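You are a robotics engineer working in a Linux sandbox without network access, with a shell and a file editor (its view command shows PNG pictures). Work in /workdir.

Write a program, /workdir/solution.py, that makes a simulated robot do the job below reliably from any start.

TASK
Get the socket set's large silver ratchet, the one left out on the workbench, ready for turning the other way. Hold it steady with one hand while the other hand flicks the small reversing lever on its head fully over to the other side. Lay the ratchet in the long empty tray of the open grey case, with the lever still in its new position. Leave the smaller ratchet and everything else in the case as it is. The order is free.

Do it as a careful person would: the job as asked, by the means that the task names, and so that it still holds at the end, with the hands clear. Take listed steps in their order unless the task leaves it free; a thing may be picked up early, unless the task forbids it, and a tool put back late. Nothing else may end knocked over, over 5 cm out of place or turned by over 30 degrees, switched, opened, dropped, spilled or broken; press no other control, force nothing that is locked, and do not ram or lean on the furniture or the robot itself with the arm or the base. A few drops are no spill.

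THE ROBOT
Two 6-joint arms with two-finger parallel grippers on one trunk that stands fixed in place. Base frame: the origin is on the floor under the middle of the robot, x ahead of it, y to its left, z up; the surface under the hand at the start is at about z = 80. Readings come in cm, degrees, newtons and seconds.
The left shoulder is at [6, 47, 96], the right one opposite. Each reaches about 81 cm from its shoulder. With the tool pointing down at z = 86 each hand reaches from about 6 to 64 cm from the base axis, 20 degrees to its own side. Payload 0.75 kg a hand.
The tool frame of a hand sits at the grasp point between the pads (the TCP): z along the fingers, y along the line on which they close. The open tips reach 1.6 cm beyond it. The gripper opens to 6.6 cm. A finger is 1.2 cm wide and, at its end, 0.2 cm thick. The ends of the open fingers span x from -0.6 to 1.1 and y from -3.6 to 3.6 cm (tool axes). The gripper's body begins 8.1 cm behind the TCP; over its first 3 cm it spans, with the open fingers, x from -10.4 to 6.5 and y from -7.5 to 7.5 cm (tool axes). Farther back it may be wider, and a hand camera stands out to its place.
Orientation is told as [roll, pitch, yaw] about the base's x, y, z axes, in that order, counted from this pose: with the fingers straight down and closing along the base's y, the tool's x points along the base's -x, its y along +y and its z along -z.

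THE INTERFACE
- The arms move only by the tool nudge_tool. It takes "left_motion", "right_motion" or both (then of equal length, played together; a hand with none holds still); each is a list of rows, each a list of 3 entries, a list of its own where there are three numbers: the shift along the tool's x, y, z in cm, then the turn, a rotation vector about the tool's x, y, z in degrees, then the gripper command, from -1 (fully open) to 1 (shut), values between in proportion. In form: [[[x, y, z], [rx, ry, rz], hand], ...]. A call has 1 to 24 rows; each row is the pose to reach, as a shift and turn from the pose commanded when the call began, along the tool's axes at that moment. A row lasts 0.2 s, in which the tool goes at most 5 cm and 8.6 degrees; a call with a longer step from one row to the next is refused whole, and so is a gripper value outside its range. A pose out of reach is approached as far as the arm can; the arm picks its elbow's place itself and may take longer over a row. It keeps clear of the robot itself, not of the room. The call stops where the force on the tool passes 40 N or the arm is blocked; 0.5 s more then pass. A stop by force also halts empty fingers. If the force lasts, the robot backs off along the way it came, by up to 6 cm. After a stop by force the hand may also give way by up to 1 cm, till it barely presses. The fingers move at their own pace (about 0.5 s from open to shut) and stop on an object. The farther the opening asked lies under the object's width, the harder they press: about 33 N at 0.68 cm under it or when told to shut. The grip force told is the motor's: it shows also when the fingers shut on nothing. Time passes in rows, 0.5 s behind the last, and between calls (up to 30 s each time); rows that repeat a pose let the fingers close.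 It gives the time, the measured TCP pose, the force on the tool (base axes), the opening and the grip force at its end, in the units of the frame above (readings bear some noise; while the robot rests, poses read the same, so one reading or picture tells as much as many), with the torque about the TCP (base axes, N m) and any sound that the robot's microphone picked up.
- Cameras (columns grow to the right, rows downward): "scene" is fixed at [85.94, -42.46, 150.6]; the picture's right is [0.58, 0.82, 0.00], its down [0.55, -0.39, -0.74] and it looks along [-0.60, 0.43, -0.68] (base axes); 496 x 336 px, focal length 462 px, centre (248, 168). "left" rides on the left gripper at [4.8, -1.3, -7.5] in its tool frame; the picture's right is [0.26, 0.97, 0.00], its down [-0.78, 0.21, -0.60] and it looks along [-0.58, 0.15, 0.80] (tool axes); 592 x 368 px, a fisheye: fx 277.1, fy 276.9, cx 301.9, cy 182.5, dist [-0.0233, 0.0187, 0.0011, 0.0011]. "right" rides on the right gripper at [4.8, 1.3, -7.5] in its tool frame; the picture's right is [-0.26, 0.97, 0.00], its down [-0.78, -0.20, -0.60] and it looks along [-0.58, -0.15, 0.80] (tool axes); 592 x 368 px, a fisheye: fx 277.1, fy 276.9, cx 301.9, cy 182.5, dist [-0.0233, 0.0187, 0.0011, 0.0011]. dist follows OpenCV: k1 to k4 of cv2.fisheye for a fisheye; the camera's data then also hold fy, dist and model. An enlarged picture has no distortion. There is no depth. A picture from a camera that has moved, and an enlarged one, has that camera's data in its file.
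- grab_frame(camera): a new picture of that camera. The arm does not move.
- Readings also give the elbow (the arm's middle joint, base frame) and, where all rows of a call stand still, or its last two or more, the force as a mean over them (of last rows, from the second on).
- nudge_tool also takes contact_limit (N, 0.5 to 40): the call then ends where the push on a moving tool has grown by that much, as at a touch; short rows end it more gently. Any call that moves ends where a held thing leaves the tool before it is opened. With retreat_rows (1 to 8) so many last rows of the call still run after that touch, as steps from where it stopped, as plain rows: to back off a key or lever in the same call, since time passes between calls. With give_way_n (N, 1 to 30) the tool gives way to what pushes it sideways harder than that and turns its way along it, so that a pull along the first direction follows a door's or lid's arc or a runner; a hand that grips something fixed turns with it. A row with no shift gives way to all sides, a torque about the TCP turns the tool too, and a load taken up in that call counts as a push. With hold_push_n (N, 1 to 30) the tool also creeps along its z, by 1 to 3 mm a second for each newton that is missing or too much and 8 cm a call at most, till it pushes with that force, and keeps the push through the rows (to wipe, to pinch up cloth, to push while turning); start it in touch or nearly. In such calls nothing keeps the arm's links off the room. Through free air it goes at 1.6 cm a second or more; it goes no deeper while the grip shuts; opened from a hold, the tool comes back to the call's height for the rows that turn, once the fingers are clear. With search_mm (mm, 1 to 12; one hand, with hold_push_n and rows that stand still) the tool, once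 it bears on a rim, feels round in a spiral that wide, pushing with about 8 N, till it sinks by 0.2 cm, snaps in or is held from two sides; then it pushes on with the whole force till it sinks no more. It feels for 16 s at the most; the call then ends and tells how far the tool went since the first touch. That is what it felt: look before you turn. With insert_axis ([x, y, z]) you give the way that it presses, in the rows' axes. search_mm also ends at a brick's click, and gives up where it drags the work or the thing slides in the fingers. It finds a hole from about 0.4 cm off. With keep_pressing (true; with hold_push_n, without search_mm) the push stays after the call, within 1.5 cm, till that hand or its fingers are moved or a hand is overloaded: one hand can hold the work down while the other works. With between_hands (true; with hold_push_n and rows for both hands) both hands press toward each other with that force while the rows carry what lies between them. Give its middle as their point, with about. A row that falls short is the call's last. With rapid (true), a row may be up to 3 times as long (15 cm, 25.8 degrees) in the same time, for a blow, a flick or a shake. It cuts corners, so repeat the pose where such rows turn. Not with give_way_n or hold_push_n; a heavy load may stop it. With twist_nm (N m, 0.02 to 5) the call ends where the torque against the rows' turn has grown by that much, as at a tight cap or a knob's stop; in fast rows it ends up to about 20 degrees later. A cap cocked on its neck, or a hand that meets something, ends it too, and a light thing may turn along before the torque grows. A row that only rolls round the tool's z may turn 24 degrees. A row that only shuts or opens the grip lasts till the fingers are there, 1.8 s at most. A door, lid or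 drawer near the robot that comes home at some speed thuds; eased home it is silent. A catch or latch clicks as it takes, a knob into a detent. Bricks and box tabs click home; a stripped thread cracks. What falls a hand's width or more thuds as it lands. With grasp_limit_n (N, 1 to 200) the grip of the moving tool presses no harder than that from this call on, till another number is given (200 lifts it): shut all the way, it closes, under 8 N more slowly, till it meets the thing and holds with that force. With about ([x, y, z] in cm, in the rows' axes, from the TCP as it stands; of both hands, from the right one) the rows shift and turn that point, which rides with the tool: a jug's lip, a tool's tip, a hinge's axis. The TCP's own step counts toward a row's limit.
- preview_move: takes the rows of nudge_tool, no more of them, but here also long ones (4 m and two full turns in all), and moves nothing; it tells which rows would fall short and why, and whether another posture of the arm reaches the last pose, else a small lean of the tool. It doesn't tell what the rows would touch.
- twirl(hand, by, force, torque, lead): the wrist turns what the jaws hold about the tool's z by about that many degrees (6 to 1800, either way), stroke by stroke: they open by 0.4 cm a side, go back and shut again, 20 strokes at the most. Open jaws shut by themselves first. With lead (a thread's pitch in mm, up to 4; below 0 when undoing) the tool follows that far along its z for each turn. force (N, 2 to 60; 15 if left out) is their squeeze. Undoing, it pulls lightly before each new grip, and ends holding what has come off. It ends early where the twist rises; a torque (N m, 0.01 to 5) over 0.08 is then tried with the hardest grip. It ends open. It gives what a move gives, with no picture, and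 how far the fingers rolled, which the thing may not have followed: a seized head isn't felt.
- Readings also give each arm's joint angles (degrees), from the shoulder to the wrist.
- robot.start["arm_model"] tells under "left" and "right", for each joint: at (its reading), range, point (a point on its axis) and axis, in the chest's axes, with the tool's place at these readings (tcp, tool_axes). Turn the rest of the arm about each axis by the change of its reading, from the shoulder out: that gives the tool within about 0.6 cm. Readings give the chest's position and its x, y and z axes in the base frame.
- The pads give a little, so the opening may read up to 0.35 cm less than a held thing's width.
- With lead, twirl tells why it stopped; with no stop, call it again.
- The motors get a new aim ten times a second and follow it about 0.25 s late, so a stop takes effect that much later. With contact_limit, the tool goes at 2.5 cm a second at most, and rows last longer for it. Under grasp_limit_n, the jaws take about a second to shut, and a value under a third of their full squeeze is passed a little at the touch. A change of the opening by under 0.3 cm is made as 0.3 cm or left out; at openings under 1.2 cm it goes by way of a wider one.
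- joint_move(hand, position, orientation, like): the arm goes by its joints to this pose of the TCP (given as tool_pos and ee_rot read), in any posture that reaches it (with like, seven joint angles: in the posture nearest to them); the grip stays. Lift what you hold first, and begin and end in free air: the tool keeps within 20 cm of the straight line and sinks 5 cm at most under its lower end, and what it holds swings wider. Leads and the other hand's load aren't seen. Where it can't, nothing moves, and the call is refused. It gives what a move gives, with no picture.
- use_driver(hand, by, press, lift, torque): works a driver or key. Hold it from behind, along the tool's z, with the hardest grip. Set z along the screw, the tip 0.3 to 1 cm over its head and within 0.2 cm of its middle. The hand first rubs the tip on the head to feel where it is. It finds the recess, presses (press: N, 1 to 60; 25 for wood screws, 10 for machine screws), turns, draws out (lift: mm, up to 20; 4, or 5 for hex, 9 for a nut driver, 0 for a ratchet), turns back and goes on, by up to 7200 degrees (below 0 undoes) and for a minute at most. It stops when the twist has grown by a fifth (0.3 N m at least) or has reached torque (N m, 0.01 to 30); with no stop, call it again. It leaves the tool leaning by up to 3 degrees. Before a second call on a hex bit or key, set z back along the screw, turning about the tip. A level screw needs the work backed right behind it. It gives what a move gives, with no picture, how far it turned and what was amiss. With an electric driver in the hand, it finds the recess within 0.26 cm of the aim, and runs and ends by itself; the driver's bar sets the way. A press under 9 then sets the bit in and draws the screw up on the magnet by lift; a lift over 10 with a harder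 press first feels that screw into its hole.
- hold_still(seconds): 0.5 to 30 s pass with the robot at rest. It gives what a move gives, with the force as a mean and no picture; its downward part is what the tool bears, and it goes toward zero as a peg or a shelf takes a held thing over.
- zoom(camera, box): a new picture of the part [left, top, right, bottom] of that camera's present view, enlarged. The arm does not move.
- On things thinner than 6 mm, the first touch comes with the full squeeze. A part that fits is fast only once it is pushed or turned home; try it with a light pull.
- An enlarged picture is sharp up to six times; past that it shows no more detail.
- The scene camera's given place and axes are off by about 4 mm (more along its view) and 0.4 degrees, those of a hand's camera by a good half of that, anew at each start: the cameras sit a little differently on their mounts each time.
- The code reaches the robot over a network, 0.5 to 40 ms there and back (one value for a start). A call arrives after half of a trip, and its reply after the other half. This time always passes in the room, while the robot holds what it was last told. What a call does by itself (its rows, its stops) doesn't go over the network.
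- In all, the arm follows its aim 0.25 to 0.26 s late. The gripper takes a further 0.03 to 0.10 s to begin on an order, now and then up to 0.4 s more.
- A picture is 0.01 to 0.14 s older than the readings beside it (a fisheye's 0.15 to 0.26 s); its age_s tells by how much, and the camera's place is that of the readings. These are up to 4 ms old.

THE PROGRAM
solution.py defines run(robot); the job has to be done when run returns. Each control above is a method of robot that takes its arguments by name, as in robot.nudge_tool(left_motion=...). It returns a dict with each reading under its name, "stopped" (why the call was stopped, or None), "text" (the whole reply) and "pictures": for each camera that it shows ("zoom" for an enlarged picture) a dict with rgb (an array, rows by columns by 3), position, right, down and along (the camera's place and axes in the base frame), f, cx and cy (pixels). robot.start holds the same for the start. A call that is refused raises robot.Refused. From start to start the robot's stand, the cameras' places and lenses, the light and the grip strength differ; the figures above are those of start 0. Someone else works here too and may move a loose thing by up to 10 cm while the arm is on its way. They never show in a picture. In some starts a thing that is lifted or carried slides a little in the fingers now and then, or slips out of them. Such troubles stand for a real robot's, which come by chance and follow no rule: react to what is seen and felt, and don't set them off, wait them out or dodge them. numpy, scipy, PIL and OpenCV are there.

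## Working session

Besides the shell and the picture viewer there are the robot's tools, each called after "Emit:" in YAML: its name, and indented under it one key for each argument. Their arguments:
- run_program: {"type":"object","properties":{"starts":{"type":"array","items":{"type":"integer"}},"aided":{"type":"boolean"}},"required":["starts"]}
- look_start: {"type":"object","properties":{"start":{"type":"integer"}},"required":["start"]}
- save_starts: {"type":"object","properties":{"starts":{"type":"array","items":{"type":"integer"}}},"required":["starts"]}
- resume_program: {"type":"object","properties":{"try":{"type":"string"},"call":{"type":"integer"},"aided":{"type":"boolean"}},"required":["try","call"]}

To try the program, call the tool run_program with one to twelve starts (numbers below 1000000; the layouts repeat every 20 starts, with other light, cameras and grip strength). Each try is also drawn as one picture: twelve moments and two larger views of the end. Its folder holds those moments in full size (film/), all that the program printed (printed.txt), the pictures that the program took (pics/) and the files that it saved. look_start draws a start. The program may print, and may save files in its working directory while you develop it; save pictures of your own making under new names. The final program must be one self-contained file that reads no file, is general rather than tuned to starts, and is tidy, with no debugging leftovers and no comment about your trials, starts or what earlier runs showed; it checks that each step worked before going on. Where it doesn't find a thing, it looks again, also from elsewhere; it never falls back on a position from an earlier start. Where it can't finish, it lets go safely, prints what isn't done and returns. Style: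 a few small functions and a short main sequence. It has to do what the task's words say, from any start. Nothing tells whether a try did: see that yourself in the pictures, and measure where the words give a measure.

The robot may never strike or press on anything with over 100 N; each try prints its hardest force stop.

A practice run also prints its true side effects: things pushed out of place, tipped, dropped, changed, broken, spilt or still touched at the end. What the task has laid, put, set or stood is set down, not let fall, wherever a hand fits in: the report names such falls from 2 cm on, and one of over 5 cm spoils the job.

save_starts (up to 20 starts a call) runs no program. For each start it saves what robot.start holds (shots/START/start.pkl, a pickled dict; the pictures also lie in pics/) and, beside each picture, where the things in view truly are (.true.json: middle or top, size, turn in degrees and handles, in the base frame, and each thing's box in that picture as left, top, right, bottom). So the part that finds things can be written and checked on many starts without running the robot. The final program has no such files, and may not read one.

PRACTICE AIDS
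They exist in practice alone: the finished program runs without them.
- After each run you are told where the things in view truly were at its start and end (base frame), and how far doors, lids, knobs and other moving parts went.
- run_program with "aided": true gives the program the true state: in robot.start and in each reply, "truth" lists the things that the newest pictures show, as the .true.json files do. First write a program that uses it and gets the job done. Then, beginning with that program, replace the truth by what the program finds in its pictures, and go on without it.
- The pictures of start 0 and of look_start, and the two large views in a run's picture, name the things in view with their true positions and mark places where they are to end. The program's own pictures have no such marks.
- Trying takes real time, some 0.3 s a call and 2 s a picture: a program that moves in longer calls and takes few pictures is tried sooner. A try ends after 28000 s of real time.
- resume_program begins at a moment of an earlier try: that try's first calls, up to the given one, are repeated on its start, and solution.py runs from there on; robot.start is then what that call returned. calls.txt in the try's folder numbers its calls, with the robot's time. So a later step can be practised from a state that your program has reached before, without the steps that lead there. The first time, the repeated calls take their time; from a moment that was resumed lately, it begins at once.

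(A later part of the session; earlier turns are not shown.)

Emit:
run_program:
  starts: [0,4,5,7,8,9]
  aided: true

```text
start 0: the program ran to its end; ended at 150 s after 115 calls; force stops 0; side effects: none; picture: runs/010_start0/film.png
truly, at the start (base frame, cm): large ratchet middle [34.5, -14.4, 81.3], turned -80.0 degrees; large ratchet reversing lever middle [33.3, -8.5, 82.5], turned to -24.0 degrees (shut -24.0, open 24.0); case parts tray top [56.9, -10.0, 80.8], turned -90.0 degrees; large ratchet release button middle [33.0, -6.2, 82.6], slid to -0.0 (shut 0.0, open 0.2); quarter drive socket middle [51.4, -31.8, 82.6], turned -21.0 degrees; quarter drive socket middle [51.4, 12.0, 82.6], turned 98.0 degrees; quarter drive socket middle [52.9, -31.8, 82.6], turned -173.0 degrees; quarter drive socket middle [52.8, 12.0, 82.6], turned -9.0 degrees; quarter drive socket middle [54.4, -31.8, 82.6], turned 159.0 degrees; quarter drive socket middle [54.2, 12.0, 82.6], turned 36.0 degrees; quarter drive socket middle [55.9, -31.8, 82.6], turned -12.0 degrees; quarter drive socket middle [55.7, 12.0, 82.6], turned -105.0 degrees; quarter drive socket middle [57.5, -31.8, 82.6], turned 81.0 degrees; quarter drive socket middle [57.4, 12.0, 82.6], turned 90.0 degrees; quarter drive socket middle [59.2, -31.8, 82.6], turned 153.0 degrees; flange nut middle [56.0, 18.2, 82.3], turned -90.0 degrees
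truly, at the end (base frame, cm): large ratchet middle [57.7, -16.1, 82.1], turned -91.0 degrees; large ratchet reversing lever middle [57.9, -10.0, 83.3], turned to 24.0 degrees (shut -24.0, open 24.0); case parts tray top [56.9, -10.0, 80.8], turned -90.0 degrees; quarter drive socket middle [51.4, 12.0, 82.6], turned 98.0 degrees; quarter drive socket middle [52.8, 12.0, 82.6], turned -9.0 degrees; flange nut middle [56.0, 18.2, 82.3], turned -90.0 degrees; quarter drive socket middle [54.2, 12.0, 82.6], turned 36.0 degrees; quarter drive socket middle [55.7, 12.0, 82.6], turned -105.0 degrees; quarter drive socket middle [59.2, -31.8, 82.6], turned 153.0 degrees; quarter drive socket middle [57.4, 12.0, 82.6], turned 90.0 degrees; quarter drive socket middle [61.0, -31.8, 82.6], turned 87.0 degrees; quarter drive socket middle [59.1, 12.0, 82.6], turned 88.0 degrees; large ratchet release button middle [57.8, -7.7, 83.4], slid to -0.0 (shut 0.0, open 0.2); quarter drive socket middle [61.0, 12.0, 82.6], turned 89.0 degrees; quarter drive socket middle [62.9, -31.8, 82.6], turned -115.0 degrees; quarter drive socket middle [62.9, 12.0, 82.6], turned -42.0 degrees
truly, parts that move: large ratchet reversing lever turns from -24 (shut) to 24 (open) degrees: -24 at the start, -24 to 24 on the way, 24 at the end; large ratchet release button slides from 0 (shut) to 2 (open) mm: -0 at the start, -0 to -0 on the way, -0 at the end; small ratchet reversing lever turns from -24 (shut) to 24 (open) degrees: -24 at the start, -24 to -24 on the way, -24 at the end
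Done: the lever is reversed and the ratchet lies in the tray.

start 4: the program ran to its end; ended at 214 s after 165 calls; force stops 0; side effects: none; picture: runs/010_start4/film.png
truly, at the start (base frame, cm): large ratchet middle [39.5, -9.4, 81.3], turned -80.0 degrees; large ratchet reversing lever middle [38.3, -3.5, 82.5], turned to -24.0 degrees (shut -24.0, open 24.0); case parts tray top [61.9, -5.0, 80.8], turned -90.0 degrees; large ratchet release button middle [38.0, -1.2, 82.6], slid to -0.0 (shut 0.0, open 0.2); quarter drive socket middle [56.4, -26.8, 82.6], turned -21.0 degrees; quarter drive socket middle [57.9, -26.8, 82.6], turned -173.0 degrees; quarter drive socket middle [59.4, -26.8, 82.6], turned 159.0 degrees; quarter drive socket middle [60.9, -26.8, 82.6], turned -12.0 degrees; quarter drive socket middle [62.5, -26.8, 82.6], turned 81.0 degrees; quarter drive socket middle [64.2, -26.8, 82.6], turned 153.0 degrees; quarter drive socket middle [66.0, -26.8, 82.6], turned 87.0 degrees; quarter drive socket middle [56.4, 17.0, 82.6], turned 98.0 degrees; quarter drive socket middle [57.8, 17.0, 82.6], turned -9.0 degrees; quarter drive socket middle [67.9, -26.8, 82.6], turned -115.0 degrees; quarter drive socket middle [59.2, 17.0, 82.6], turned 36.0 degrees; quarter drive socket middle [70.0, -26.8, 82.6], turned 6.0 degrees
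truly, at the end (base frame, cm): large ratchet middle [61.8, -10.8, 82.1], turned -90.0 degrees; large ratchet reversing lever middle [61.9, -4.7, 83.3], turned to 24.0 degrees (shut -24.0, open 24.0); case parts tray top [61.9, -5.0, 80.8], turned -90.0 degrees; quarter drive socket middle [56.4, -26.8, 82.6], turned -21.0 degrees; quarter drive socket middle [56.4, 17.0, 82.6], turned 98.0 degrees; quarter drive socket middle [57.9, -26.8, 82.6], turned -173.0 degrees; bench parts drawer middle [41.7, 17.2, 67.6], slid to 0.0 (shut 0.0, open 33.0); quarter drive socket middle [57.8, 17.0, 82.6], turned -9.0 degrees; quarter drive socket middle [59.4, -26.8, 82.6], turned 159.0 degrees; quarter drive socket middle [59.2, 17.0, 82.6], turned 36.0 degrees; quarter drive socket middle [60.9, -26.8, 82.6], turned -12.0 degrees; flange nut middle [61.0, 23.2, 82.3], turned -90.0 degrees; wide stud washer middle [61.0, 23.2, 81.9], turned -90.0 degrees; quarter drive socket middle [60.7, 17.0, 82.6], turned -105.0 degrees; quarter drive socket middle [62.5, -26.8, 82.6], turned 81.0 degrees; quarter drive socket middle [62.4, 17.0, 82.6], turned 90.0 degrees
truly, parts that move: large ratchet reversing lever turns from -24 (shut) to 24 (open) degrees: -24 at the start, -24 to 24 on the way, 24 at the end; large ratchet release button slides from 0 (shut) to 2 (open) mm: -0 at the start, -0 to -0 on the way, -0 at the end; bench parts drawer slides from 0 (shut) to 330 (open) mm: 0 at the start, 0 to 0 on the way, 0 at the end; small ratchet reversing lever turns from -24 (shut) to 24 (open) degrees: -24 at the start, -24 to -24 on the way, -24 at the end
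A step failed: the lever cannot be made out
Done: the lever is reversed and the ratchet lies in the tray.

start 5: the program ran to its end; ended at 149 s after 116 calls; force stops 1, the hardest at 40 N; side effects: none; picture: runs/010_start5/film.png
truly, at the start (base frame, cm): large ratchet middle [34.5, -14.4, 81.3], turned -80.0 degrees; large ratchet reversing lever middle [33.3, -8.5, 82.5], turned to -24.0 degrees (shut -24.0, open 24.0); case parts tray top [56.9, -10.0, 80.8], turned -90.0 degrees; large ratchet release button middle [33.0, -6.1, 82.6], slid to -0.0 (shut 0.0, open 0.2); quarter drive socket middle [51.4, 12.0, 82.6], turned 98.0 degrees; quarter drive socket middle [52.8, 12.0, 82.6], turned -9.0 degrees; quarter drive socket middle [54.2, 12.0, 82.6], turned 36.0 degrees; quarter drive socket middle [55.7, 12.0, 82.6], turned -105.0 degrees; quarter drive socket middle [57.3, 12.0, 82.6], turned 90.0 degrees; quarter drive socket middle [59.1, 12.0, 82.6], turned 88.0 degrees; flange nut middle [56.0, 18.2, 82.3], turned -90.0 degrees; quarter drive socket middle [61.0, 12.0, 82.6], turned 89.0 degrees; quarter drive socket middle [62.9, 12.0, 82.6], turned -42.0 degrees; small ratchet middle [65.2, 0.2, 83.0], turned -90.0 degrees; quarter drive socket middle [65.1, 11.8, 82.6], turned 150.0 degrees; socket set case middle [62.7, -10.0, 81.9], turned -90.0 degrees
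truly, at the end (base frame, cm): large ratchet middle [56.8, -15.8, 82.1], turned -91.0 degrees; large ratchet reversing lever middle [57.0, -9.8, 83.3], turned to 24.0 degrees (shut -24.0, open 24.0); case parts tray top [56.9, -10.0, 80.8], turned -90.0 degrees; quarter drive socket middle [51.4, -31.8, 82.6], turned -21.0 degrees; quarter drive socket middle [52.9, -31.8, 82.6], turned -173.0 degrees; quarter drive socket middle [51.4, 12.0, 82.6], turned 98.0 degrees; quarter drive socket middle [54.4, -31.8, 82.6], turned 159.0 degrees; quarter drive socket middle [52.8, 12.0, 82.6], turned -9.0 degrees; quarter drive socket middle [55.9, -31.8, 82.6], turned -12.0 degrees; flange nut middle [56.0, 18.2, 82.3], turned -90.0 degrees; quarter drive socket middle [54.2, 12.0, 82.6], turned 36.0 degrees; quarter drive socket middle [57.5, -31.8, 82.6], turned 81.0 degrees; quarter drive socket middle [55.7, 12.0, 82.6], turned -105.0 degrees; quarter drive socket middle [59.2, -31.8, 82.6], turned 153.0 degrees; quarter drive socket middle [57.3, 12.0, 82.6], turned 90.0 degrees; quarter drive socket middle [61.0, -31.8, 82.6], turned 87.0 degrees
truly, parts that move: large ratchet reversing lever turns from -24 (shut) to 24 (open) degrees: -24 at the start, -24 to 24 on the way, 24 at the end; large ratchet release button slides from 0 (shut) to 2 (open) mm: -0 at the start, -0 to -0 on the way, -0 at the end; small ratchet reversing lever turns from -24 (shut) to 24 (open) degrees: -24 at the start, -24 to -24 on the way, -24 at the end
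Done: the lever is reversed and the ratchet lies in the tray.

start 7: the program ran to its end; ended at 426 s after 345 calls; force stops 6, the hardest at 40 N; side effects: big ratchet is still touched; picture: runs/010_start7/film.png
truly, at the start (base frame, cm): large ratchet middle [39.5, -4.4, 81.3], turned -80.0 degrees; large ratchet reversing lever middle [38.3, 1.5, 82.5], turned to -24.0 degrees (shut -24.0, open 24.0); case parts tray top [61.9, 0.0, 80.8], turned -90.0 degrees; large ratchet release button middle [38.0, 3.8, 82.6], slid to -0.0 (shut 0.0, open 0.2); quarter drive socket middle [56.4, -21.8, 82.6], turned -21.0 degrees; quarter drive socket middle [57.9, -21.8, 82.6], turned -173.0 degrees; quarter drive socket middle [56.4, 22.0, 82.6], turned 98.0 degrees; quarter drive socket middle [57.8, 22.0, 82.6], turned -9.0 degrees; quarter drive socket middle [59.4, -21.8, 82.6], turned 159.0 degrees; quarter drive socket middle [59.2, 22.0, 82.6], turned 36.0 degrees; quarter drive socket middle [60.9, -21.8, 82.6], turned -12.0 degrees; quarter drive socket middle [60.7, 22.0, 82.6], turned -105.0 degrees; quarter drive socket middle [62.5, -21.8, 82.6], turned 81.0 degrees; quarter drive socket middle [62.4, 22.0, 82.6], turned 90.0 degrees; quarter drive socket middle [64.2, -21.8, 82.6], turned 153.0 degrees; flange nut middle [61.0, 28.2, 82.3], turned -90.0 degrees
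truly, at the end (base frame, cm): large ratchet middle [60.6, -4.8, 83.2], turned -85.0 degrees; large ratchet reversing lever middle [60.0, 1.3, 82.5], turned to 23.5 degrees (shut -24.0, open 24.0); case parts tray top [61.8, -0.1, 80.8], turned -90.0 degrees; large ratchet square drive middle [59.8, 3.6, 84.3], turned to -0.6 degrees (shut 0.0, open 360.0); large ratchet release button middle [59.9, 3.7, 82.6], slid to -0.0 (shut 0.0, open 0.2); socket set case middle [67.6, -0.1, 81.9], turned -90.0 degrees; nylon pouch middle [73.0, -10.7, 82.8]; bit clip middle [75.2, -1.4, 82.2], turned -90.0 degrees; spinner handle middle [73.3, 9.2, 82.5], turned -90.0 degrees; small ratchet middle [70.0, 10.1, 83.0], turned -90.0 degrees; quarter drive socket middle [59.2, -22.0, 82.6], turned 159.0 degrees; quarter drive socket middle [60.7, -22.0, 82.6], turned -12.0 degrees; quarter drive socket middle [57.7, -22.0, 82.6], turned -172.0 degrees; quarter drive socket middle [62.3, -21.9, 82.6], turned 81.0 degrees; quarter drive socket middle [56.2, -22.0, 82.6], turned -21.0 degrees; quarter drive socket middle [64.0, -21.9, 82.6], turned 153.0 degrees
truly, parts that move: large ratchet reversing lever turns from -24 (shut) to 24 (open) degrees: -24 at the start, -24 to 24 on the way, 23.5 at the end; large ratchet release button slides from 0 (shut) to 2 (open) mm: -0 at the start, -0 to -0 on the way, -0 at the end; large ratchet square drive turns from 0 (shut) to 360 (open) degrees: -0.6 at the start, -0.6 to -0.6 on the way, -0.6 at the end; small ratchet reversing lever turns from -24 (shut) to 24 (open) degrees: -24 at the start, -24 to -24 on the way, -24 at the end; small ratchet release button slides from 0 (shut) to 2 (open) mm: -0 at the start, -0 to -0 on the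 way, -0 at the end
A step failed: the ratchet is not in the hand
A step failed: the lever cannot be made out
A step failed: the ratchet is not in the hand
A step failed: the ratchet is not where it was seen
A step failed: the ratchet is not where it was seen
A step failed: the ratchet is not in the hand
A step failed: the right hand does not get to its place
A step failed: the right hand does not get to its place
Not done: laying the ratchet in the tray.

start 8: the program ran to its end; ended at 154 s after 126 calls; force stops 0; side effects: none; picture: runs/010_start8/film.png
truly, at the start (base frame, cm): large ratchet middle [34.5, -9.4, 81.3], turned -80.0 degrees; large ratchet reversing lever middle [33.3, -3.5, 82.5], turned to -24.0 degrees (shut -24.0, open 24.0); case parts tray top [56.9, -5.0, 80.8], turned -90.0 degrees; large ratchet release button middle [33.0, -1.2, 82.6], slid to -0.0 (shut 0.0, open 0.2); quarter drive socket middle [51.4, 17.0, 82.6], turned 98.0 degrees; quarter drive socket middle [52.8, 17.0, 82.6], turned -9.0 degrees; quarter drive socket middle [54.2, 17.0, 82.6], turned 36.0 degrees; quarter drive socket middle [55.7, 17.0, 82.6], turned -105.0 degrees; quarter drive socket middle [57.4, 17.0, 82.6], turned 90.0 degrees; quarter drive socket middle [59.1, 17.0, 82.6], turned 88.0 degrees; flange nut middle [56.0, 23.2, 82.3], turned -90.0 degrees; quarter drive socket middle [61.0, 17.0, 82.6], turned 89.0 degrees; quarter drive socket middle [51.4, -26.8, 82.6], turned -21.0 degrees; quarter drive socket middle [52.9, -26.8, 82.6], turned -173.0 degrees; quarter drive socket middle [62.9, 17.0, 82.6], turned -42.0 degrees; small ratchet middle [65.2, 5.2, 83.0], turned -90.0 degrees
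truly, at the end (base frame, cm): large ratchet middle [56.7, -10.9, 82.1], turned -91.0 degrees; large ratchet reversing lever middle [56.9, -4.9, 83.3], turned to 24.0 degrees (shut -24.0, open 24.0); case parts tray top [56.9, -5.0, 80.8], turned -90.0 degrees; quarter drive socket middle [51.4, -26.8, 82.6], turned -21.0 degrees; quarter drive socket middle [52.9, -26.8, 82.6], turned -173.0 degrees; quarter drive socket middle [51.4, 17.0, 82.6], turned 98.0 degrees; quarter drive socket middle [54.4, -26.8, 82.6], turned 159.0 degrees; quarter drive socket middle [52.8, 17.0, 82.6], turned -9.0 degrees; quarter drive socket middle [54.2, 17.0, 82.6], turned 36.0 degrees; quarter drive socket middle [55.9, -26.8, 82.6], turned -12.0 degrees; flange nut middle [56.0, 23.2, 82.3], turned -90.0 degrees; quarter drive socket middle [55.7, 17.0, 82.6], turned -105.0 degrees; quarter drive socket middle [57.5, -26.8, 82.6], turned 81.0 degrees; quarter drive socket middle [57.4, 17.0, 82.6], turned 90.0 degrees; quarter drive socket middle [59.2, -26.8, 82.6], turned 153.0 degrees; quarter drive socket middle [59.1, 17.0, 82.6], turned 88.0 degrees
truly, parts that move: large ratchet reversing lever turns from -24 (shut) to 24 (open) degrees: -24 at the start, -24 to 24 on the way, 24 at the end; large ratchet release button slides from 0 (shut) to 2 (open) mm: -0 at the start, -0 to -0 on the way, -0 at the end; small ratchet reversing lever turns from -24 (shut) to 24 (open) degrees: -24 at the start, -24 to -24 on the way, -24 at the end
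Done: the lever is reversed and the ratchet lies in the tray.

start 9: the program ran to its end; ended at 278 s after 227 calls; force stops 0; side effects: none; picture: runs/010_start9/film.png
truly, at the start (base frame, cm): large ratchet middle [39.5, -9.4, 81.3], turned -80.0 degrees; large ratchet reversing lever middle [38.3, -3.5, 82.5], turned to -24.0 degrees (shut -24.0, open 24.0); case parts tray top [61.9, -5.0, 80.8], turned -90.0 degrees; large ratchet release button middle [38.0, -1.2, 82.6], slid to -0.0 (shut 0.0, open 0.2); quarter drive socket middle [56.4, -26.8, 82.6], turned -21.0 degrees; quarter drive socket middle [57.9, -26.8, 82.6], turned -173.0 degrees; quarter drive socket middle [59.4, -26.8, 82.6], turned 159.0 degrees; quarter drive socket middle [60.9, -26.8, 82.6], turned -12.0 degrees; quarter drive socket middle [62.5, -26.8, 82.6], turned 81.0 degrees; quarter drive socket middle [64.2, -26.8, 82.6], turned 153.0 degrees; quarter drive socket middle [66.0, -26.8, 82.6], turned 87.0 degrees; quarter drive socket middle [67.9, -26.8, 82.6], turned -115.0 degrees; quarter drive socket middle [70.0, -26.8, 82.6], turned 6.0 degrees; steel parts dish middle [62.0, -48.0, 82.1], turned -90.0 degrees; quarter drive socket middle [56.4, 17.0, 82.6], turned 98.0 degrees; quarter drive socket middle [57.8, 17.0, 82.6], turned -9.0 degrees
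truly, at the end (base frame, cm): large ratchet middle [62.4, -10.1, 82.1], turned -89.0 degrees; large ratchet reversing lever middle [62.4, -4.0, 83.3], turned to 24.0 degrees (shut -24.0, open 24.0); case parts tray top [61.9, -5.0, 80.8], turned -90.0 degrees; quarter drive socket middle [56.4, -26.8, 82.6], turned -21.0 degrees; quarter drive socket middle [56.4, 17.0, 82.6], turned 98.0 degrees; bench parts drawer middle [41.7, 17.2, 67.6], slid to 0.0 (shut 0.0, open 33.0); quarter drive socket middle [57.9, -26.8, 82.6], turned -173.0 degrees; quarter drive socket middle [57.8, 17.0, 82.6], turned -9.0 degrees; quarter drive socket middle [59.4, -26.8, 82.6], turned 159.0 degrees; quarter drive socket middle [59.2, 17.0, 82.6], turned 36.0 degrees; flange nut middle [61.0, 23.2, 82.3], turned -90.0 degrees; quarter drive socket middle [60.9, -26.8, 82.6], turned -12.0 degrees; quarter drive socket middle [60.7, 17.0, 82.6], turned -105.0 degrees; quarter drive socket middle [62.5, -26.8, 82.6], turned 81.0 degrees; quarter drive socket middle [62.4, 17.0, 82.6], turned 90.0 degrees; quarter drive socket middle [64.2, -26.8, 82.6], turned 153.0 degrees
truly, parts that move: large ratchet reversing lever turns from -24 (shut) to 24 (open) degrees: -24 at the start, -24 to 24 on the way, 24 at the end; large ratchet release button slides from 0 (shut) to 2 (open) mm: -0 at the start, -0 to -0 on the way, -0 at the end; bench parts drawer slides from 0 (shut) to 330 (open) mm: 0 at the start, 0 to 0 on the way, 0 at the end; small ratchet reversing lever turns from -24 (shut) to 24 (open) degrees: -24 at the start, -24 to -24 on the way, -24 at the end
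A step failed: the lever did not go over
Done: the lever is reversed and the ratchet lies in the tray.
```

View /workdir/runs/010_start7/film.png

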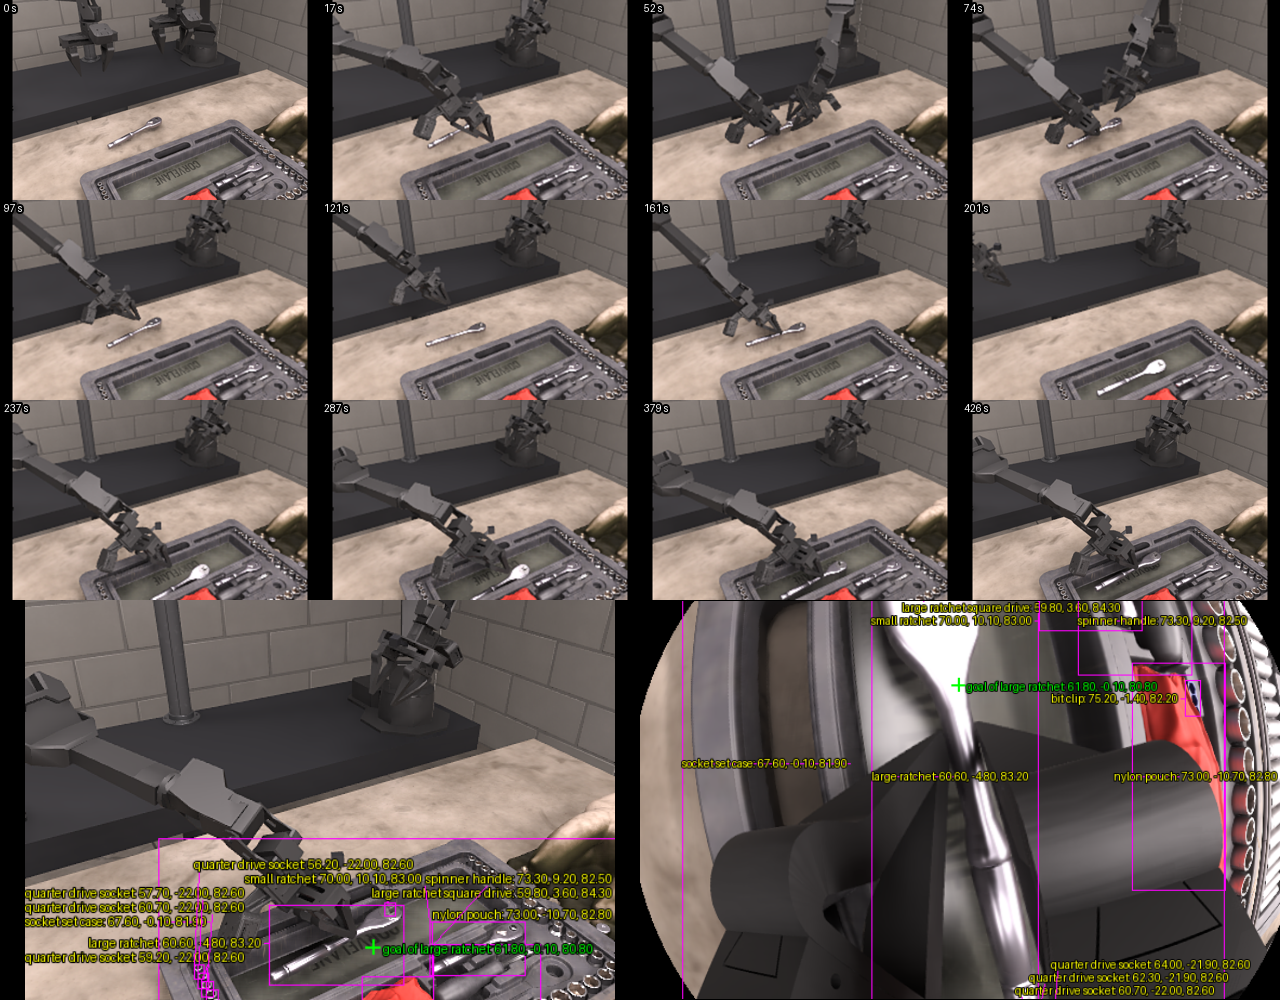

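```bash
cd /workdir/runs; grep -v "fit <\| search " 010_start7/notes.txt | cut -c1-190 | sed -n '75,215p'
```

```text
 56     left at [39.59  1.02 85.13] miss [-0.11  0.22 -1.49] lag [-0.16 -1.76 -0.33  0.13  0.05 -0.19] F [1.0, -1.6, -8.3] w 2.01
 57     left at [39.77  0.75 86.51] miss [ 0.07 -0.05 -0.11] lag [-0.13 -2.18  0.26  0.22 -0.38 -0.3 ] F [1.2, -0.5, -7.1] w 2.01
 58     left fingers 5.4 5.42 0.1 [39.85  0.71 86.74] [10.4, -9.2, -4.5]
 59     left at [37.88  2.01 89.13] miss [ 0.16 -0.09  0.45] lag [ 0.19 -1.74  0.73 -0.06 -0.61  0.19] F [13.3, -12.4, -3.3] w 5.42
 60 TRUE ratchet [39.6, -4.6, 81.4] -81.0 5 [79.9, 82.8]
 60 TRUE lever [38.7, 1.6, 82.4] [0.07, -0.05, 1.0] 24.0
 60 see_head  tip at [ 0.34 -2.43  5.56]
 60 lever_angle 24 
 61     left at [37.89  1.96 92.03] miss [ 0.01 -0.05  0.03] lag [ 0.12 -1.57 -0.63 -0.17  0.4   0.26] F [1.0, -0.6, -8.6] w 5.42
 62     left at [ 25.65  26.09 100.32] miss [-0.35  0.09  0.32] lag [-0.25 -0.18 -0.08 -0.23  0.48 -0.34] F [10.2, -7.7, 0.9] w 5.42
 63     right fingers 2.2 2.24 0.0 [40.26 -4.93 82.23] [6.7, 4.4, -1.2]
 64     right at [40.58 -7.12 85.36] miss [ 0.07 -0.15 -0.3 ] lag [-0.1  -1.89  0.41 -0.18  0.17  0.29] F [12.3, 11.6, -7.0] w 2.24
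 65     right fingers 3.5 3.53 0.0 [40.54 -7.14 85.39] [11.4, 11.2, -6.7]
 66     right at [40.77 -8.66 87.96] miss [ 0.02 -0.   -0.01] lag [-0.02 -1.93  0.43 -0.53  0.09  0.57] F [12.1, 11.0, -7.2] w 3.53
 67     right fingers 6.6 6.59 0.0 [40.7  -8.82 87.89] [5.9, 5.4, -7.5]
 67 release None 
 67 reverse_lever <[38.72  2.09 82.63] yaw -81.8 n [ 0.01 -0.06]> 
 68     right at [57.5  -5.98 94.43] miss [-0.01  0.02  0.17] lag [-0.01  0.59 -0.86 -0.53  0.13  0.33] F [-19.9, -12.9, -1.8] w 6.59
 69 TRUE ratchet [39.5, -4.6, 81.3] -81.0 3 [80.0, 82.7]
 69 TRUE lever [38.5, 1.6, 82.4] [0.01, -0.06, 1.0] 24.0
 69 see_tray <[61.83 -0.47 84.33] yaw -90.3 n [-0.  0.]> skew [ 0.78 -2.28 -4.44]
 69 least_roll 24 
 70     right at [33.5  -2.34 95.13] miss [ 0.14 -0.07  0.09] lag [ 0.25 -1.46  0.34 -0.28 -0.32  0.38] F [10.6, 13.9, -1.8] w 6.59
 71 search_ratchet <[38.69  0.81 82.58] yaw -84.8 n [ 0.01 -0.06]> 0.60 
 71 least_roll 24 
 72     right at [35.05 -5.13 90.49] miss [-0.21  0.16  0.22] lag [-0.27  0.78  0.08 -0.82  0.09  0.69] F [0.1, 1.0, 6.5] w 6.59
 73 search_ratchet <[39.34  1.16 82.52] yaw -86.8 n [ 0.   -0.06]> 0.54 
 74     right at [37.89 -4.69 85.8 ] miss [0.08 0.12 0.16] lag [-0.22  0.79 -0.43 -0.88 -0.09  0.88] F [-10.5, -8.3, 4.3] w 6.59
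 75 search_ratchet <[39.51  0.77 82.47] yaw -84.7 n [ 0.01 -0.06]> 0.45 
 76     right fingers 3.0 3.0 0.0 [37.96 -4.66 85.78] [-8.7, -8.1, 4.8]
 77     right at [39.4  -4.53 82.88] miss [ 0.01  0.05 -0.01] lag [-0.15  0.58 -0.14  0.12 -0.34 -0.12] F [-7.1, -6.4, 7.3] w 3.0
 78     right fingers 2.0 1.99 0.1 [39.52 -4.56 82.87] [-6.8, -7.1, 7.6]
 79     right at [39.55 -4.51 82.9 ] miss [0.03 0.05 0.18] lag [ 0.02  0.67 -0.    0.43 -0.45 -0.42] F [-4.8, -5.6, 7.0] w 1.99
 80     right at [39.54 -4.49 82.71] miss [-0.01  0.02 -0.04] lag [-0.01  0.6   0.06  0.69 -0.47 -0.77] F [-5.2, -5.7, 6.7] w 1.99
 81     right at [39.59 -4.43 82.74] miss [0.05 0.06 0.18] lag [-0.02  0.75  0.1   0.45 -0.41 -0.46] F [-1.9, -2.1, 5.5] w 1.99
 82     right at [39.57 -4.45 82.48] miss [-0.02 -0.02 -0.11] lag [-0.05  0.65 -0.   -0.29 -0.22  0.2 ] F [-2.3, -3.4, 6.5] w 1.99
 83     right at [39.58 -4.44 82.37] miss [0.01 0.01 0.04] lag [-0.05  0.68  0.14  1.18 -0.39 -1.21] F [-4.1, -4.6, 6.4] w 1.99
 84     right at [39.61 -4.42 82.26] miss [0.03 0.02 0.04] lag [-0.04  0.69  0.13  0.58 -0.32 -0.66] F [-3.8, -3.5, 6.1] w 1.99
 85     right at [39.63 -4.44 82.15] miss [ 0.02 -0.02  0.04] lag [-0.03  0.75  0.12  0.94 -0.29 -1.09] F [-2.7, -4.5, 6.4] w 1.99
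 86     right at [39.64 -4.41 82.14] miss [0.01 0.03 0.14] lag [-0.05  0.91  0.16  1.67 -0.34 -1.78] F [-3.3, -5.3, 7.2] w 1.99
 87     right at [39.72 -4.35 82.13] miss [0.08 0.06 0.14] lag [ 0.    0.98  0.21  0.39 -0.32 -0.43] F [-1.8, -3.5, 7.5] w 1.99
 88     right at [39.77 -4.32 82.13] miss [0.05 0.03 0.15] lag [-0.01  1.12  0.21  0.29 -0.22 -0.41] F [-2.3, -5.2, 9.1] w 1.99
 88 touch right True [39.77 -4.32 82.13] lowest 81.16
 89     right fingers 0 1.14 33.4 [39.77 -4.33 82.1 ] [-4.1, -5.9, 8.9]
 91 TRUE ratchet [39.3, -4.6, 81.3] -81.0 3 [79.9, 82.7]
 91 TRUE lever [38.3, 1.6, 82.4] [-0.01, -0.06, 1.0] 24.0
 91 search_ratchet <[39.45  1.25 82.54] yaw -84.5 n [ 0.01 -0.06]> 0.31 
 91 grasp <[39.42  1.31 82.59] yaw -84.4 n [ 0.01 -0.05]> 
 92 !! stopped in row 7 (right hand): the held thing left the tool; the commanded pose is now the measured one []
 92     right at [36.77 -4.63 87.66] miss [-0.26 -0.12 -0.56] lag [0. 0. 0. 0. 0. 0.] F [-1.2, 1.5, 0.3] w 0.0
 93     right at [37.21 -4.66 87.91] miss [ 0.18 -0.15 -0.31] lag [ 0.04 -1.56  0.15  2.58 -0.33 -2.85] F [0.9, 0.5, -7.9] w 0.0
 93 transfer TROUBLE the ratchet is not in the hand
 94     left at [25.81 26.13 99.81] miss [-0.19  0.13 -0.19] lag [-0.18  0.78 -0.89 -0.22  0.31 -0.42] F [-6.9, 5.3, -4.1] w 5.42
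 95     left fingers 6.6 6.59 0.0 [25.79 26.15 99.8 ] [-1.6, 0.8, -1.4]
 95 let_go None 
 96     right fingers 2.2 2.2 0.1 [37.24 -4.57 88.12] [2.8, 3.4, -5.0]
 97     right at [35.96 -6.67 91.35] miss [-0.05 -0.01  0.05] lag [-0.19 -1.23 -0.08  0.05  0.56 -0.03] F [9.8, 11.5, -6.4] w 2.2
 98     right fingers 3.5 3.5 0.1 [36.05 -6.81 91.31] [8.7, 11.1, -7.1]
 99     right at [35.13 -8.25 93.81] miss [0.02 0.12 0.12] lag [-0.42 -1.27  0.36  1.76  0.17 -2.03] F [9.7, 11.2, -5.9] w 3.5
100     right fingers 6.6 6.59 0.0 [35.11 -8.34 93.78] [7.9, 12.2, -5.2]
100 release None 
101     right at [ 25.83 -25.82 100.49] miss [-0.17  0.18  0.49] lag [ 0.06 -0.21 -0.16 -0.3   0.31  0.21] F [10.5, 7.9, 0.7] w 6.59
102     right fingers 6.6 6.59 0.1 [ 25.81 -25.83 100.48] [8.6, 7.6, 0.8]
102 let_go None 
103 TRUE ratchet [40.4, -4.5, 80.9] -92.0 178 [79.9, 81.9]
103 TRUE lever [40.5, 1.8, 80.4] [-0.03, 0.02, -1.0] 22.9
103 spot_tray <[62.38 -0.31 83.9 ] yaw -90.3 n [-0.  0.]> 
104     right at [58.18 -6.44 93.93] miss [-0.17 -0.15  0.03] lag [ 0.19  0.92 -0.9  -0.07  0.19 -0.22] F [-21.3, -14.8, -3.3] w 6.59
105 see_tray <[61.81 -0.42 84.39] yaw -90.3 n [-0. -0.]> skew [ 0.26 -2.68 -4.64]
105 search_ratchet <[41.53  1.43 82.85] yaw -92.0 n [-0.   -0.06]> 0.44 
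105 least_roll 0 
106     right at [41.65 -2.21 95.23] miss [ 0.24 -0.08 -1.32] lag [ 0.34 -1.76  0.41  0.36 -0.08  0.2 ] F [16.2, 16.1, -1.8] w 6.59
107 search_ratchet <[40.21  1.67 82.85] yaw -92.0 n [-0.   -0.06]> 0.60 
108     right at [57.77 -6.32 94.64] miss [-0.02  0.08  0.25] lag [-0.02  0.82 -0.45  0.   -0.37 -0.43] F [-20.3, -12.7, -1.4] w 6.59
109 see_tray <[61.88 -0.45 84.45] yaw -90.3 n [-0. -0.]> skew [ 0.07 -2.79 -4.73]
109 least_roll 24 
110     right at [34.1  -1.63 94.98] miss [-0.04  0.12 -0.22] lag [-0.01 -1.77  0.47  1.14 -0.35 -1.24] F [10.2, 14.0, -1.5] w 6.59
111 search_ratchet <[40.42  0.35 82.77] yaw -95.3 n [-0.01 -0.06]> 0.50 
111 least_roll 24 
112     right at [35.91 -5.12 90.6 ] miss [-0.09 -0.11  0.15] lag [-0.04  1.03  0.28  1.23 -0.61 -1.07] F [-0.5, 2.2, 7.5] w 6.59
113 search_ratchet <[40.72  0.29 82.7 ] yaw -93.6 n [-0.   -0.06]> 0.56 
114     right at [38.45 -5.45 85.67] miss [-0.04 -0.09 -0.1 ] lag [-0.04  1.01 -0.46  1.81 -0.7  -1.89] F [-9.2, -9.3, 5.0] w 6.59
115 search_ratchet <[41.01  0.32 82.59] yaw -93.1 n [-0.   -0.06]> 0.47 
116     right fingers 3.0 3.0 0.2 [38.6  -5.33 85.81] [-5.7, -5.0, 5.3]
117     right at [40.07 -5.23 82.91] miss [-0.    0.   -0.15] lag [-0.23  0.81 -0.61  2.81  0.13 -3.18] F [-9.4, -7.1, 6.3] w 3.0
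118     right fingers 2.0 1.99 0.1 [40.21 -5.2  82.97] [-9.5, -8.5, 5.1]
119     right at [40.24 -5.19 82.95] miss [0.03 0.01 0.13] lag [-0.11  0.89 -0.35  3.22 -0.17 -3.28] F [-6.3, -4.9, 6.7] w 1.99
120     right at [40.22 -5.19 82.83] miss [-0.02  0.    0.03] lag [-0.12  0.94 -0.28  4.26 -0.4  -4.29] F [-6.1, -5.5, 6.8] w 1.99
121     right at [40.29 -5.2  82.72] miss [ 0.07 -0.01  0.04] lag [-0.08  0.95 -0.28  4.22 -0.27 -4.33] F [-5.7, -5.3, 5.6] w 1.99
122     right at [40.28 -5.18 82.5 ] miss [-0.01  0.02 -0.07] lag [-0.08  0.84 -0.26  3.15 -0.23 -3.18] F [-5.4, -5.0, 6.9] w 1.99
123     right at [40.3  -5.18 82.38] miss [0.02 0.   0.03] lag [-0.05  0.86 -0.18  3.78 -0.38 -3.87] F [-5.6, -5.2, 6.6] w 1.99
124     right at [40.34 -5.14 82.37] miss [0.04 0.04 0.14] lag [-0.03  0.99 -0.16  3.14 -0.37 -3.12] F [-2.8, -2.6, 5.1] w 1.99
125     right at [40.32 -5.16 82.2 ] miss [-0.02 -0.02 -0.02] lag [-0.02  0.99 -0.14  3.91 -0.51 -3.84] F [-3.5, -3.7, 6.8] w 1.99
126     right at [40.34 -5.17 82.08] miss [ 0.02 -0.01  0.03] lag [-0.03  1.03 -0.17  4.34 -0.42 -4.27] F [-3.3, -3.6, 6.1] w 1.99
127     right at [40.37 -5.12 81.97] miss [0.03 0.05 0.04] lag [-0.01  1.01 -0.06  3.79 -0.47 -3.76] F [-5.2, -4.6, 7.4] w 1.99
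128     right at [40.42 -5.08 81.98] miss [0.05 0.04 0.16] lag [ 0.02  1.15 -0.02  3.27 -0.5  -3.12] F [-4.6, -4.0, 7.3] w 1.99
129     right at [40.41 -5.07 81.97] miss [-0.01  0.01  0.14] lag [ 0.02  1.34 -0.06  3.39 -0.6  -3.29] F [-6.1, -5.6, 9.5] w 1.99
129 touch right True [40.41 -5.07 81.97] lowest 81.34
130     right fingers 0 1.08 32.7 [40.65 -5.07 82.02] [0.2, -3.9, 5.7]
132 TRUE ratchet [40.3, -4.5, 80.9] -91.0 178 [79.9, 82.0]
132 TRUE lever [40.5, 1.8, 80.4] [0.04, 0.02, -1.0] 24.0
132 search_ratchet <[41.2   0.89 82.72] yaw -93.0 n [-0.   -0.06]> 0.30 
132 grasp <[41.23  0.94 82.77] yaw -93.4 n [-0.   -0.05]> 
133     right at [37.99 -4.69 87.64] miss [-0.   -0.25 -0.7 ] lag [ 0.03 -2.03 -0.7   1.81  0.02 -1.82] F [0.4, 1.2, -14.2] w 1.08
134     right at [37.84 -4.41 88.49] miss [-0.15  0.03  0.15] lag [-0.17 -1.79 -0.6   2.59 -0.56 -2.53] F [-0.5, 1.2, -13.2] w 1.08
135 TRUE ratchet [37.6, -3.8, 87.4] -91.0 178 [86.6, 88.3]
135 TRUE lever [37.8, 2.5, 86.8] [0.04, 0.0, -1.0] 24.0
135 search_ratchet <[38.44  1.57 89.23] yaw -92.9 n [-0.   -0.06]> 0.35 
136     right at [59.42 -5.5  87.95] miss [ 0.07 -0.25 -0.4 ] lag [ 0.06  0.57 -1.13 -0.07 -0.05  0.03] F [-23.2, -14.1, -1.8] w 1.08
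137 TRUE ratchet [59.4, -5.0, 86.6] -91.0 177 [85.4, 87.7]
137 TRUE lever [59.5, 1.3, 85.7] [0.04, -0.03, -1.0] 24.0
137 search_ratchet <[59.83  0.7  88.44] yaw -89.9 n [ 0.   -0.06]> 0.23 
138     right at [61.21 -5.14 84.07] miss [-0.01  0.12 -0.09] lag [ 0.03  0.27 -0.76  0.05 -0.17 -0.12] F [-26.5, -15.4, 0.8] w 1.08
139     right at [61.2  -5.15 84.01] miss [-0.01 -0.01  0.09] lag [ 0.03  0.39 -0.81  0.08 -0.27 -0.15] F [-23.3, -13.6, 1.0] w 1.08
140     right at [61.27 -5.1  83.94] miss [0.07 0.05 0.08] lag [ 0.05  0.25 -0.43  0.01 -0.41 -0.12] F [-15.1, -8.5, 1.5] w 1.08
141     right at [61.28 -5.1  83.92] miss [0.01 0.   0.13] lag [ 0.06  0.33 -0.34  0.1  -0.58 -0.23] F [-15.4, -9.7, 1.4] w 1.08
142     right at [61.27 -5.1  83.76] miss [-0.01  0.   -0.01] lag [ 0.07  0.28 -0.23  0.07 -0.73 -0.21] F [-11.2, -7.4, 1.8] w 1.08
143     right at [61.29 -5.07 83.72] miss [0.02 0.03 0.11] lag [ 0.09  0.37 -0.27 -0.12 -0.64  0.04] F [-7.6, -4.7, 2.4] w 1.08
144     right at [61.31 -5.05 83.58] miss [0.02 0.02 0.01] lag [ 0.08  0.29 -0.1  -0.06 -0.73 -0.03] F [-6.3, -2.7, 3.0] w 1.08
145     right at [61.32 -5.08 83.39] miss [ 0.01 -0.03 -0.04] lag [ 0.09  0.39 -0.44 -0.22 -0.36  0.04] F [5.7, 4.1, 2.1] w 1.08
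146     right at [61.33 -5.09 83.34] miss [ 0.01 -0.01  0.1 ] lag [ 0.11  0.52 -0.52 -0.27 -0.34 -0.04] F [-22.1, -13.0, 2.1] w 1.08
147     right at [61.33 -5.1  83.3 ] miss [ 0.   -0.01  0.11] lag [ 0.12  0.66 -0.62 -0.29 -0.33  0.05] F [5.7, 4.4, 2.5] w 1.08
148     right at [61.34 -5.1  83.27] miss [0.01 0.   0.12] lag [ 0.13  0.78 -0.64 -0.28 -0.36  0.1 ] F [1.8, 1.1, 3.3] w 1.08
149     right at [61.41 -5.09 83.22] miss [0.07 0.01 0.1 ] lag [ 0.14  0.82 -0.61 -0.31 -0.22  0.07] F [5.0, 3.5, 4.0] w 1.08
150     right at [61.42 -5.08 83.22] miss [0.01 0.01 0.15] lag [ 0.14  0.95 -0.59 -0.27 -0.36  0.07] F [-4.3, -2.3, 5.8] w 1.08
150 touch right True [61.42 -5.08 83.22] lowest 82.05
152     right fingers 2.2 2.09 0.1 [61.75 -5.3  83.54] [26.9, 15.5, -2.6]
153     right at [60.27 -7.31 86.2 ] miss [ 0.02  0.04 -0.43] lag [-0.03 -1.93 -0.18  0.1  -0.09 -0.27] F [24.1, 15.0, -5.4] w 2.19
154     right fingers 3.5 3.48 0.2 [60.31 -7.36 86.23] [14.6, 10.1, -7.6]
155     right at [59.21 -8.79 88.6 ] miss [0.02 0.11 0.05] lag [-0.07 -2.08  0.34  0.22 -0.45 -0.37] F [22.9, 12.8, -4.8] w 3.48
156     right fingers 6.6 6.57 0.1 [59.12 -8.87 88.58] [17.1, 10.0, -5.1]
156 release None 
157     right at [56.24 -3.44 96.65] miss [ 0.3 -0.2  0.5] lag [ 0.36  0.51 -0.45 -0.06  0.11 -0.02] F [-19.0, -15.4, -3.9] w 6.57
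158 TRUE ratchet [61.8, -4.5, 81.7] -90.0 160 [80.2, 83.2]
158 TRUE lever [61.5, 1.8, 81.2] [-0.33, 0.01, -0.94] 23.6
158 search_ratchet <[61.4   1.02 83.71] yaw -90.3 n [-0.   -0.06]> 0.41 
158 transfer <[61.38  0.85 83.59] yaw -90.1 n [-0.   -0.06]> 
159 see_head  tip at [ -9.38 -44.29  13.8 ]
159 lever_angle TROUBLE the lever cannot be made out
160     left at [ 26.23  25.95 100.1 ] miss [ 0.23 -0.05  0.1 ] lag [-0.26  0.83 -0.75  0.06  0.04 -0.62] F [-9.0, 5.2, -2.1] w 6.59
161     left fingers 6.6 6.59 0.1 [ 26.26  25.93 100.13] [-8.7, 4.5, -2.6]
```

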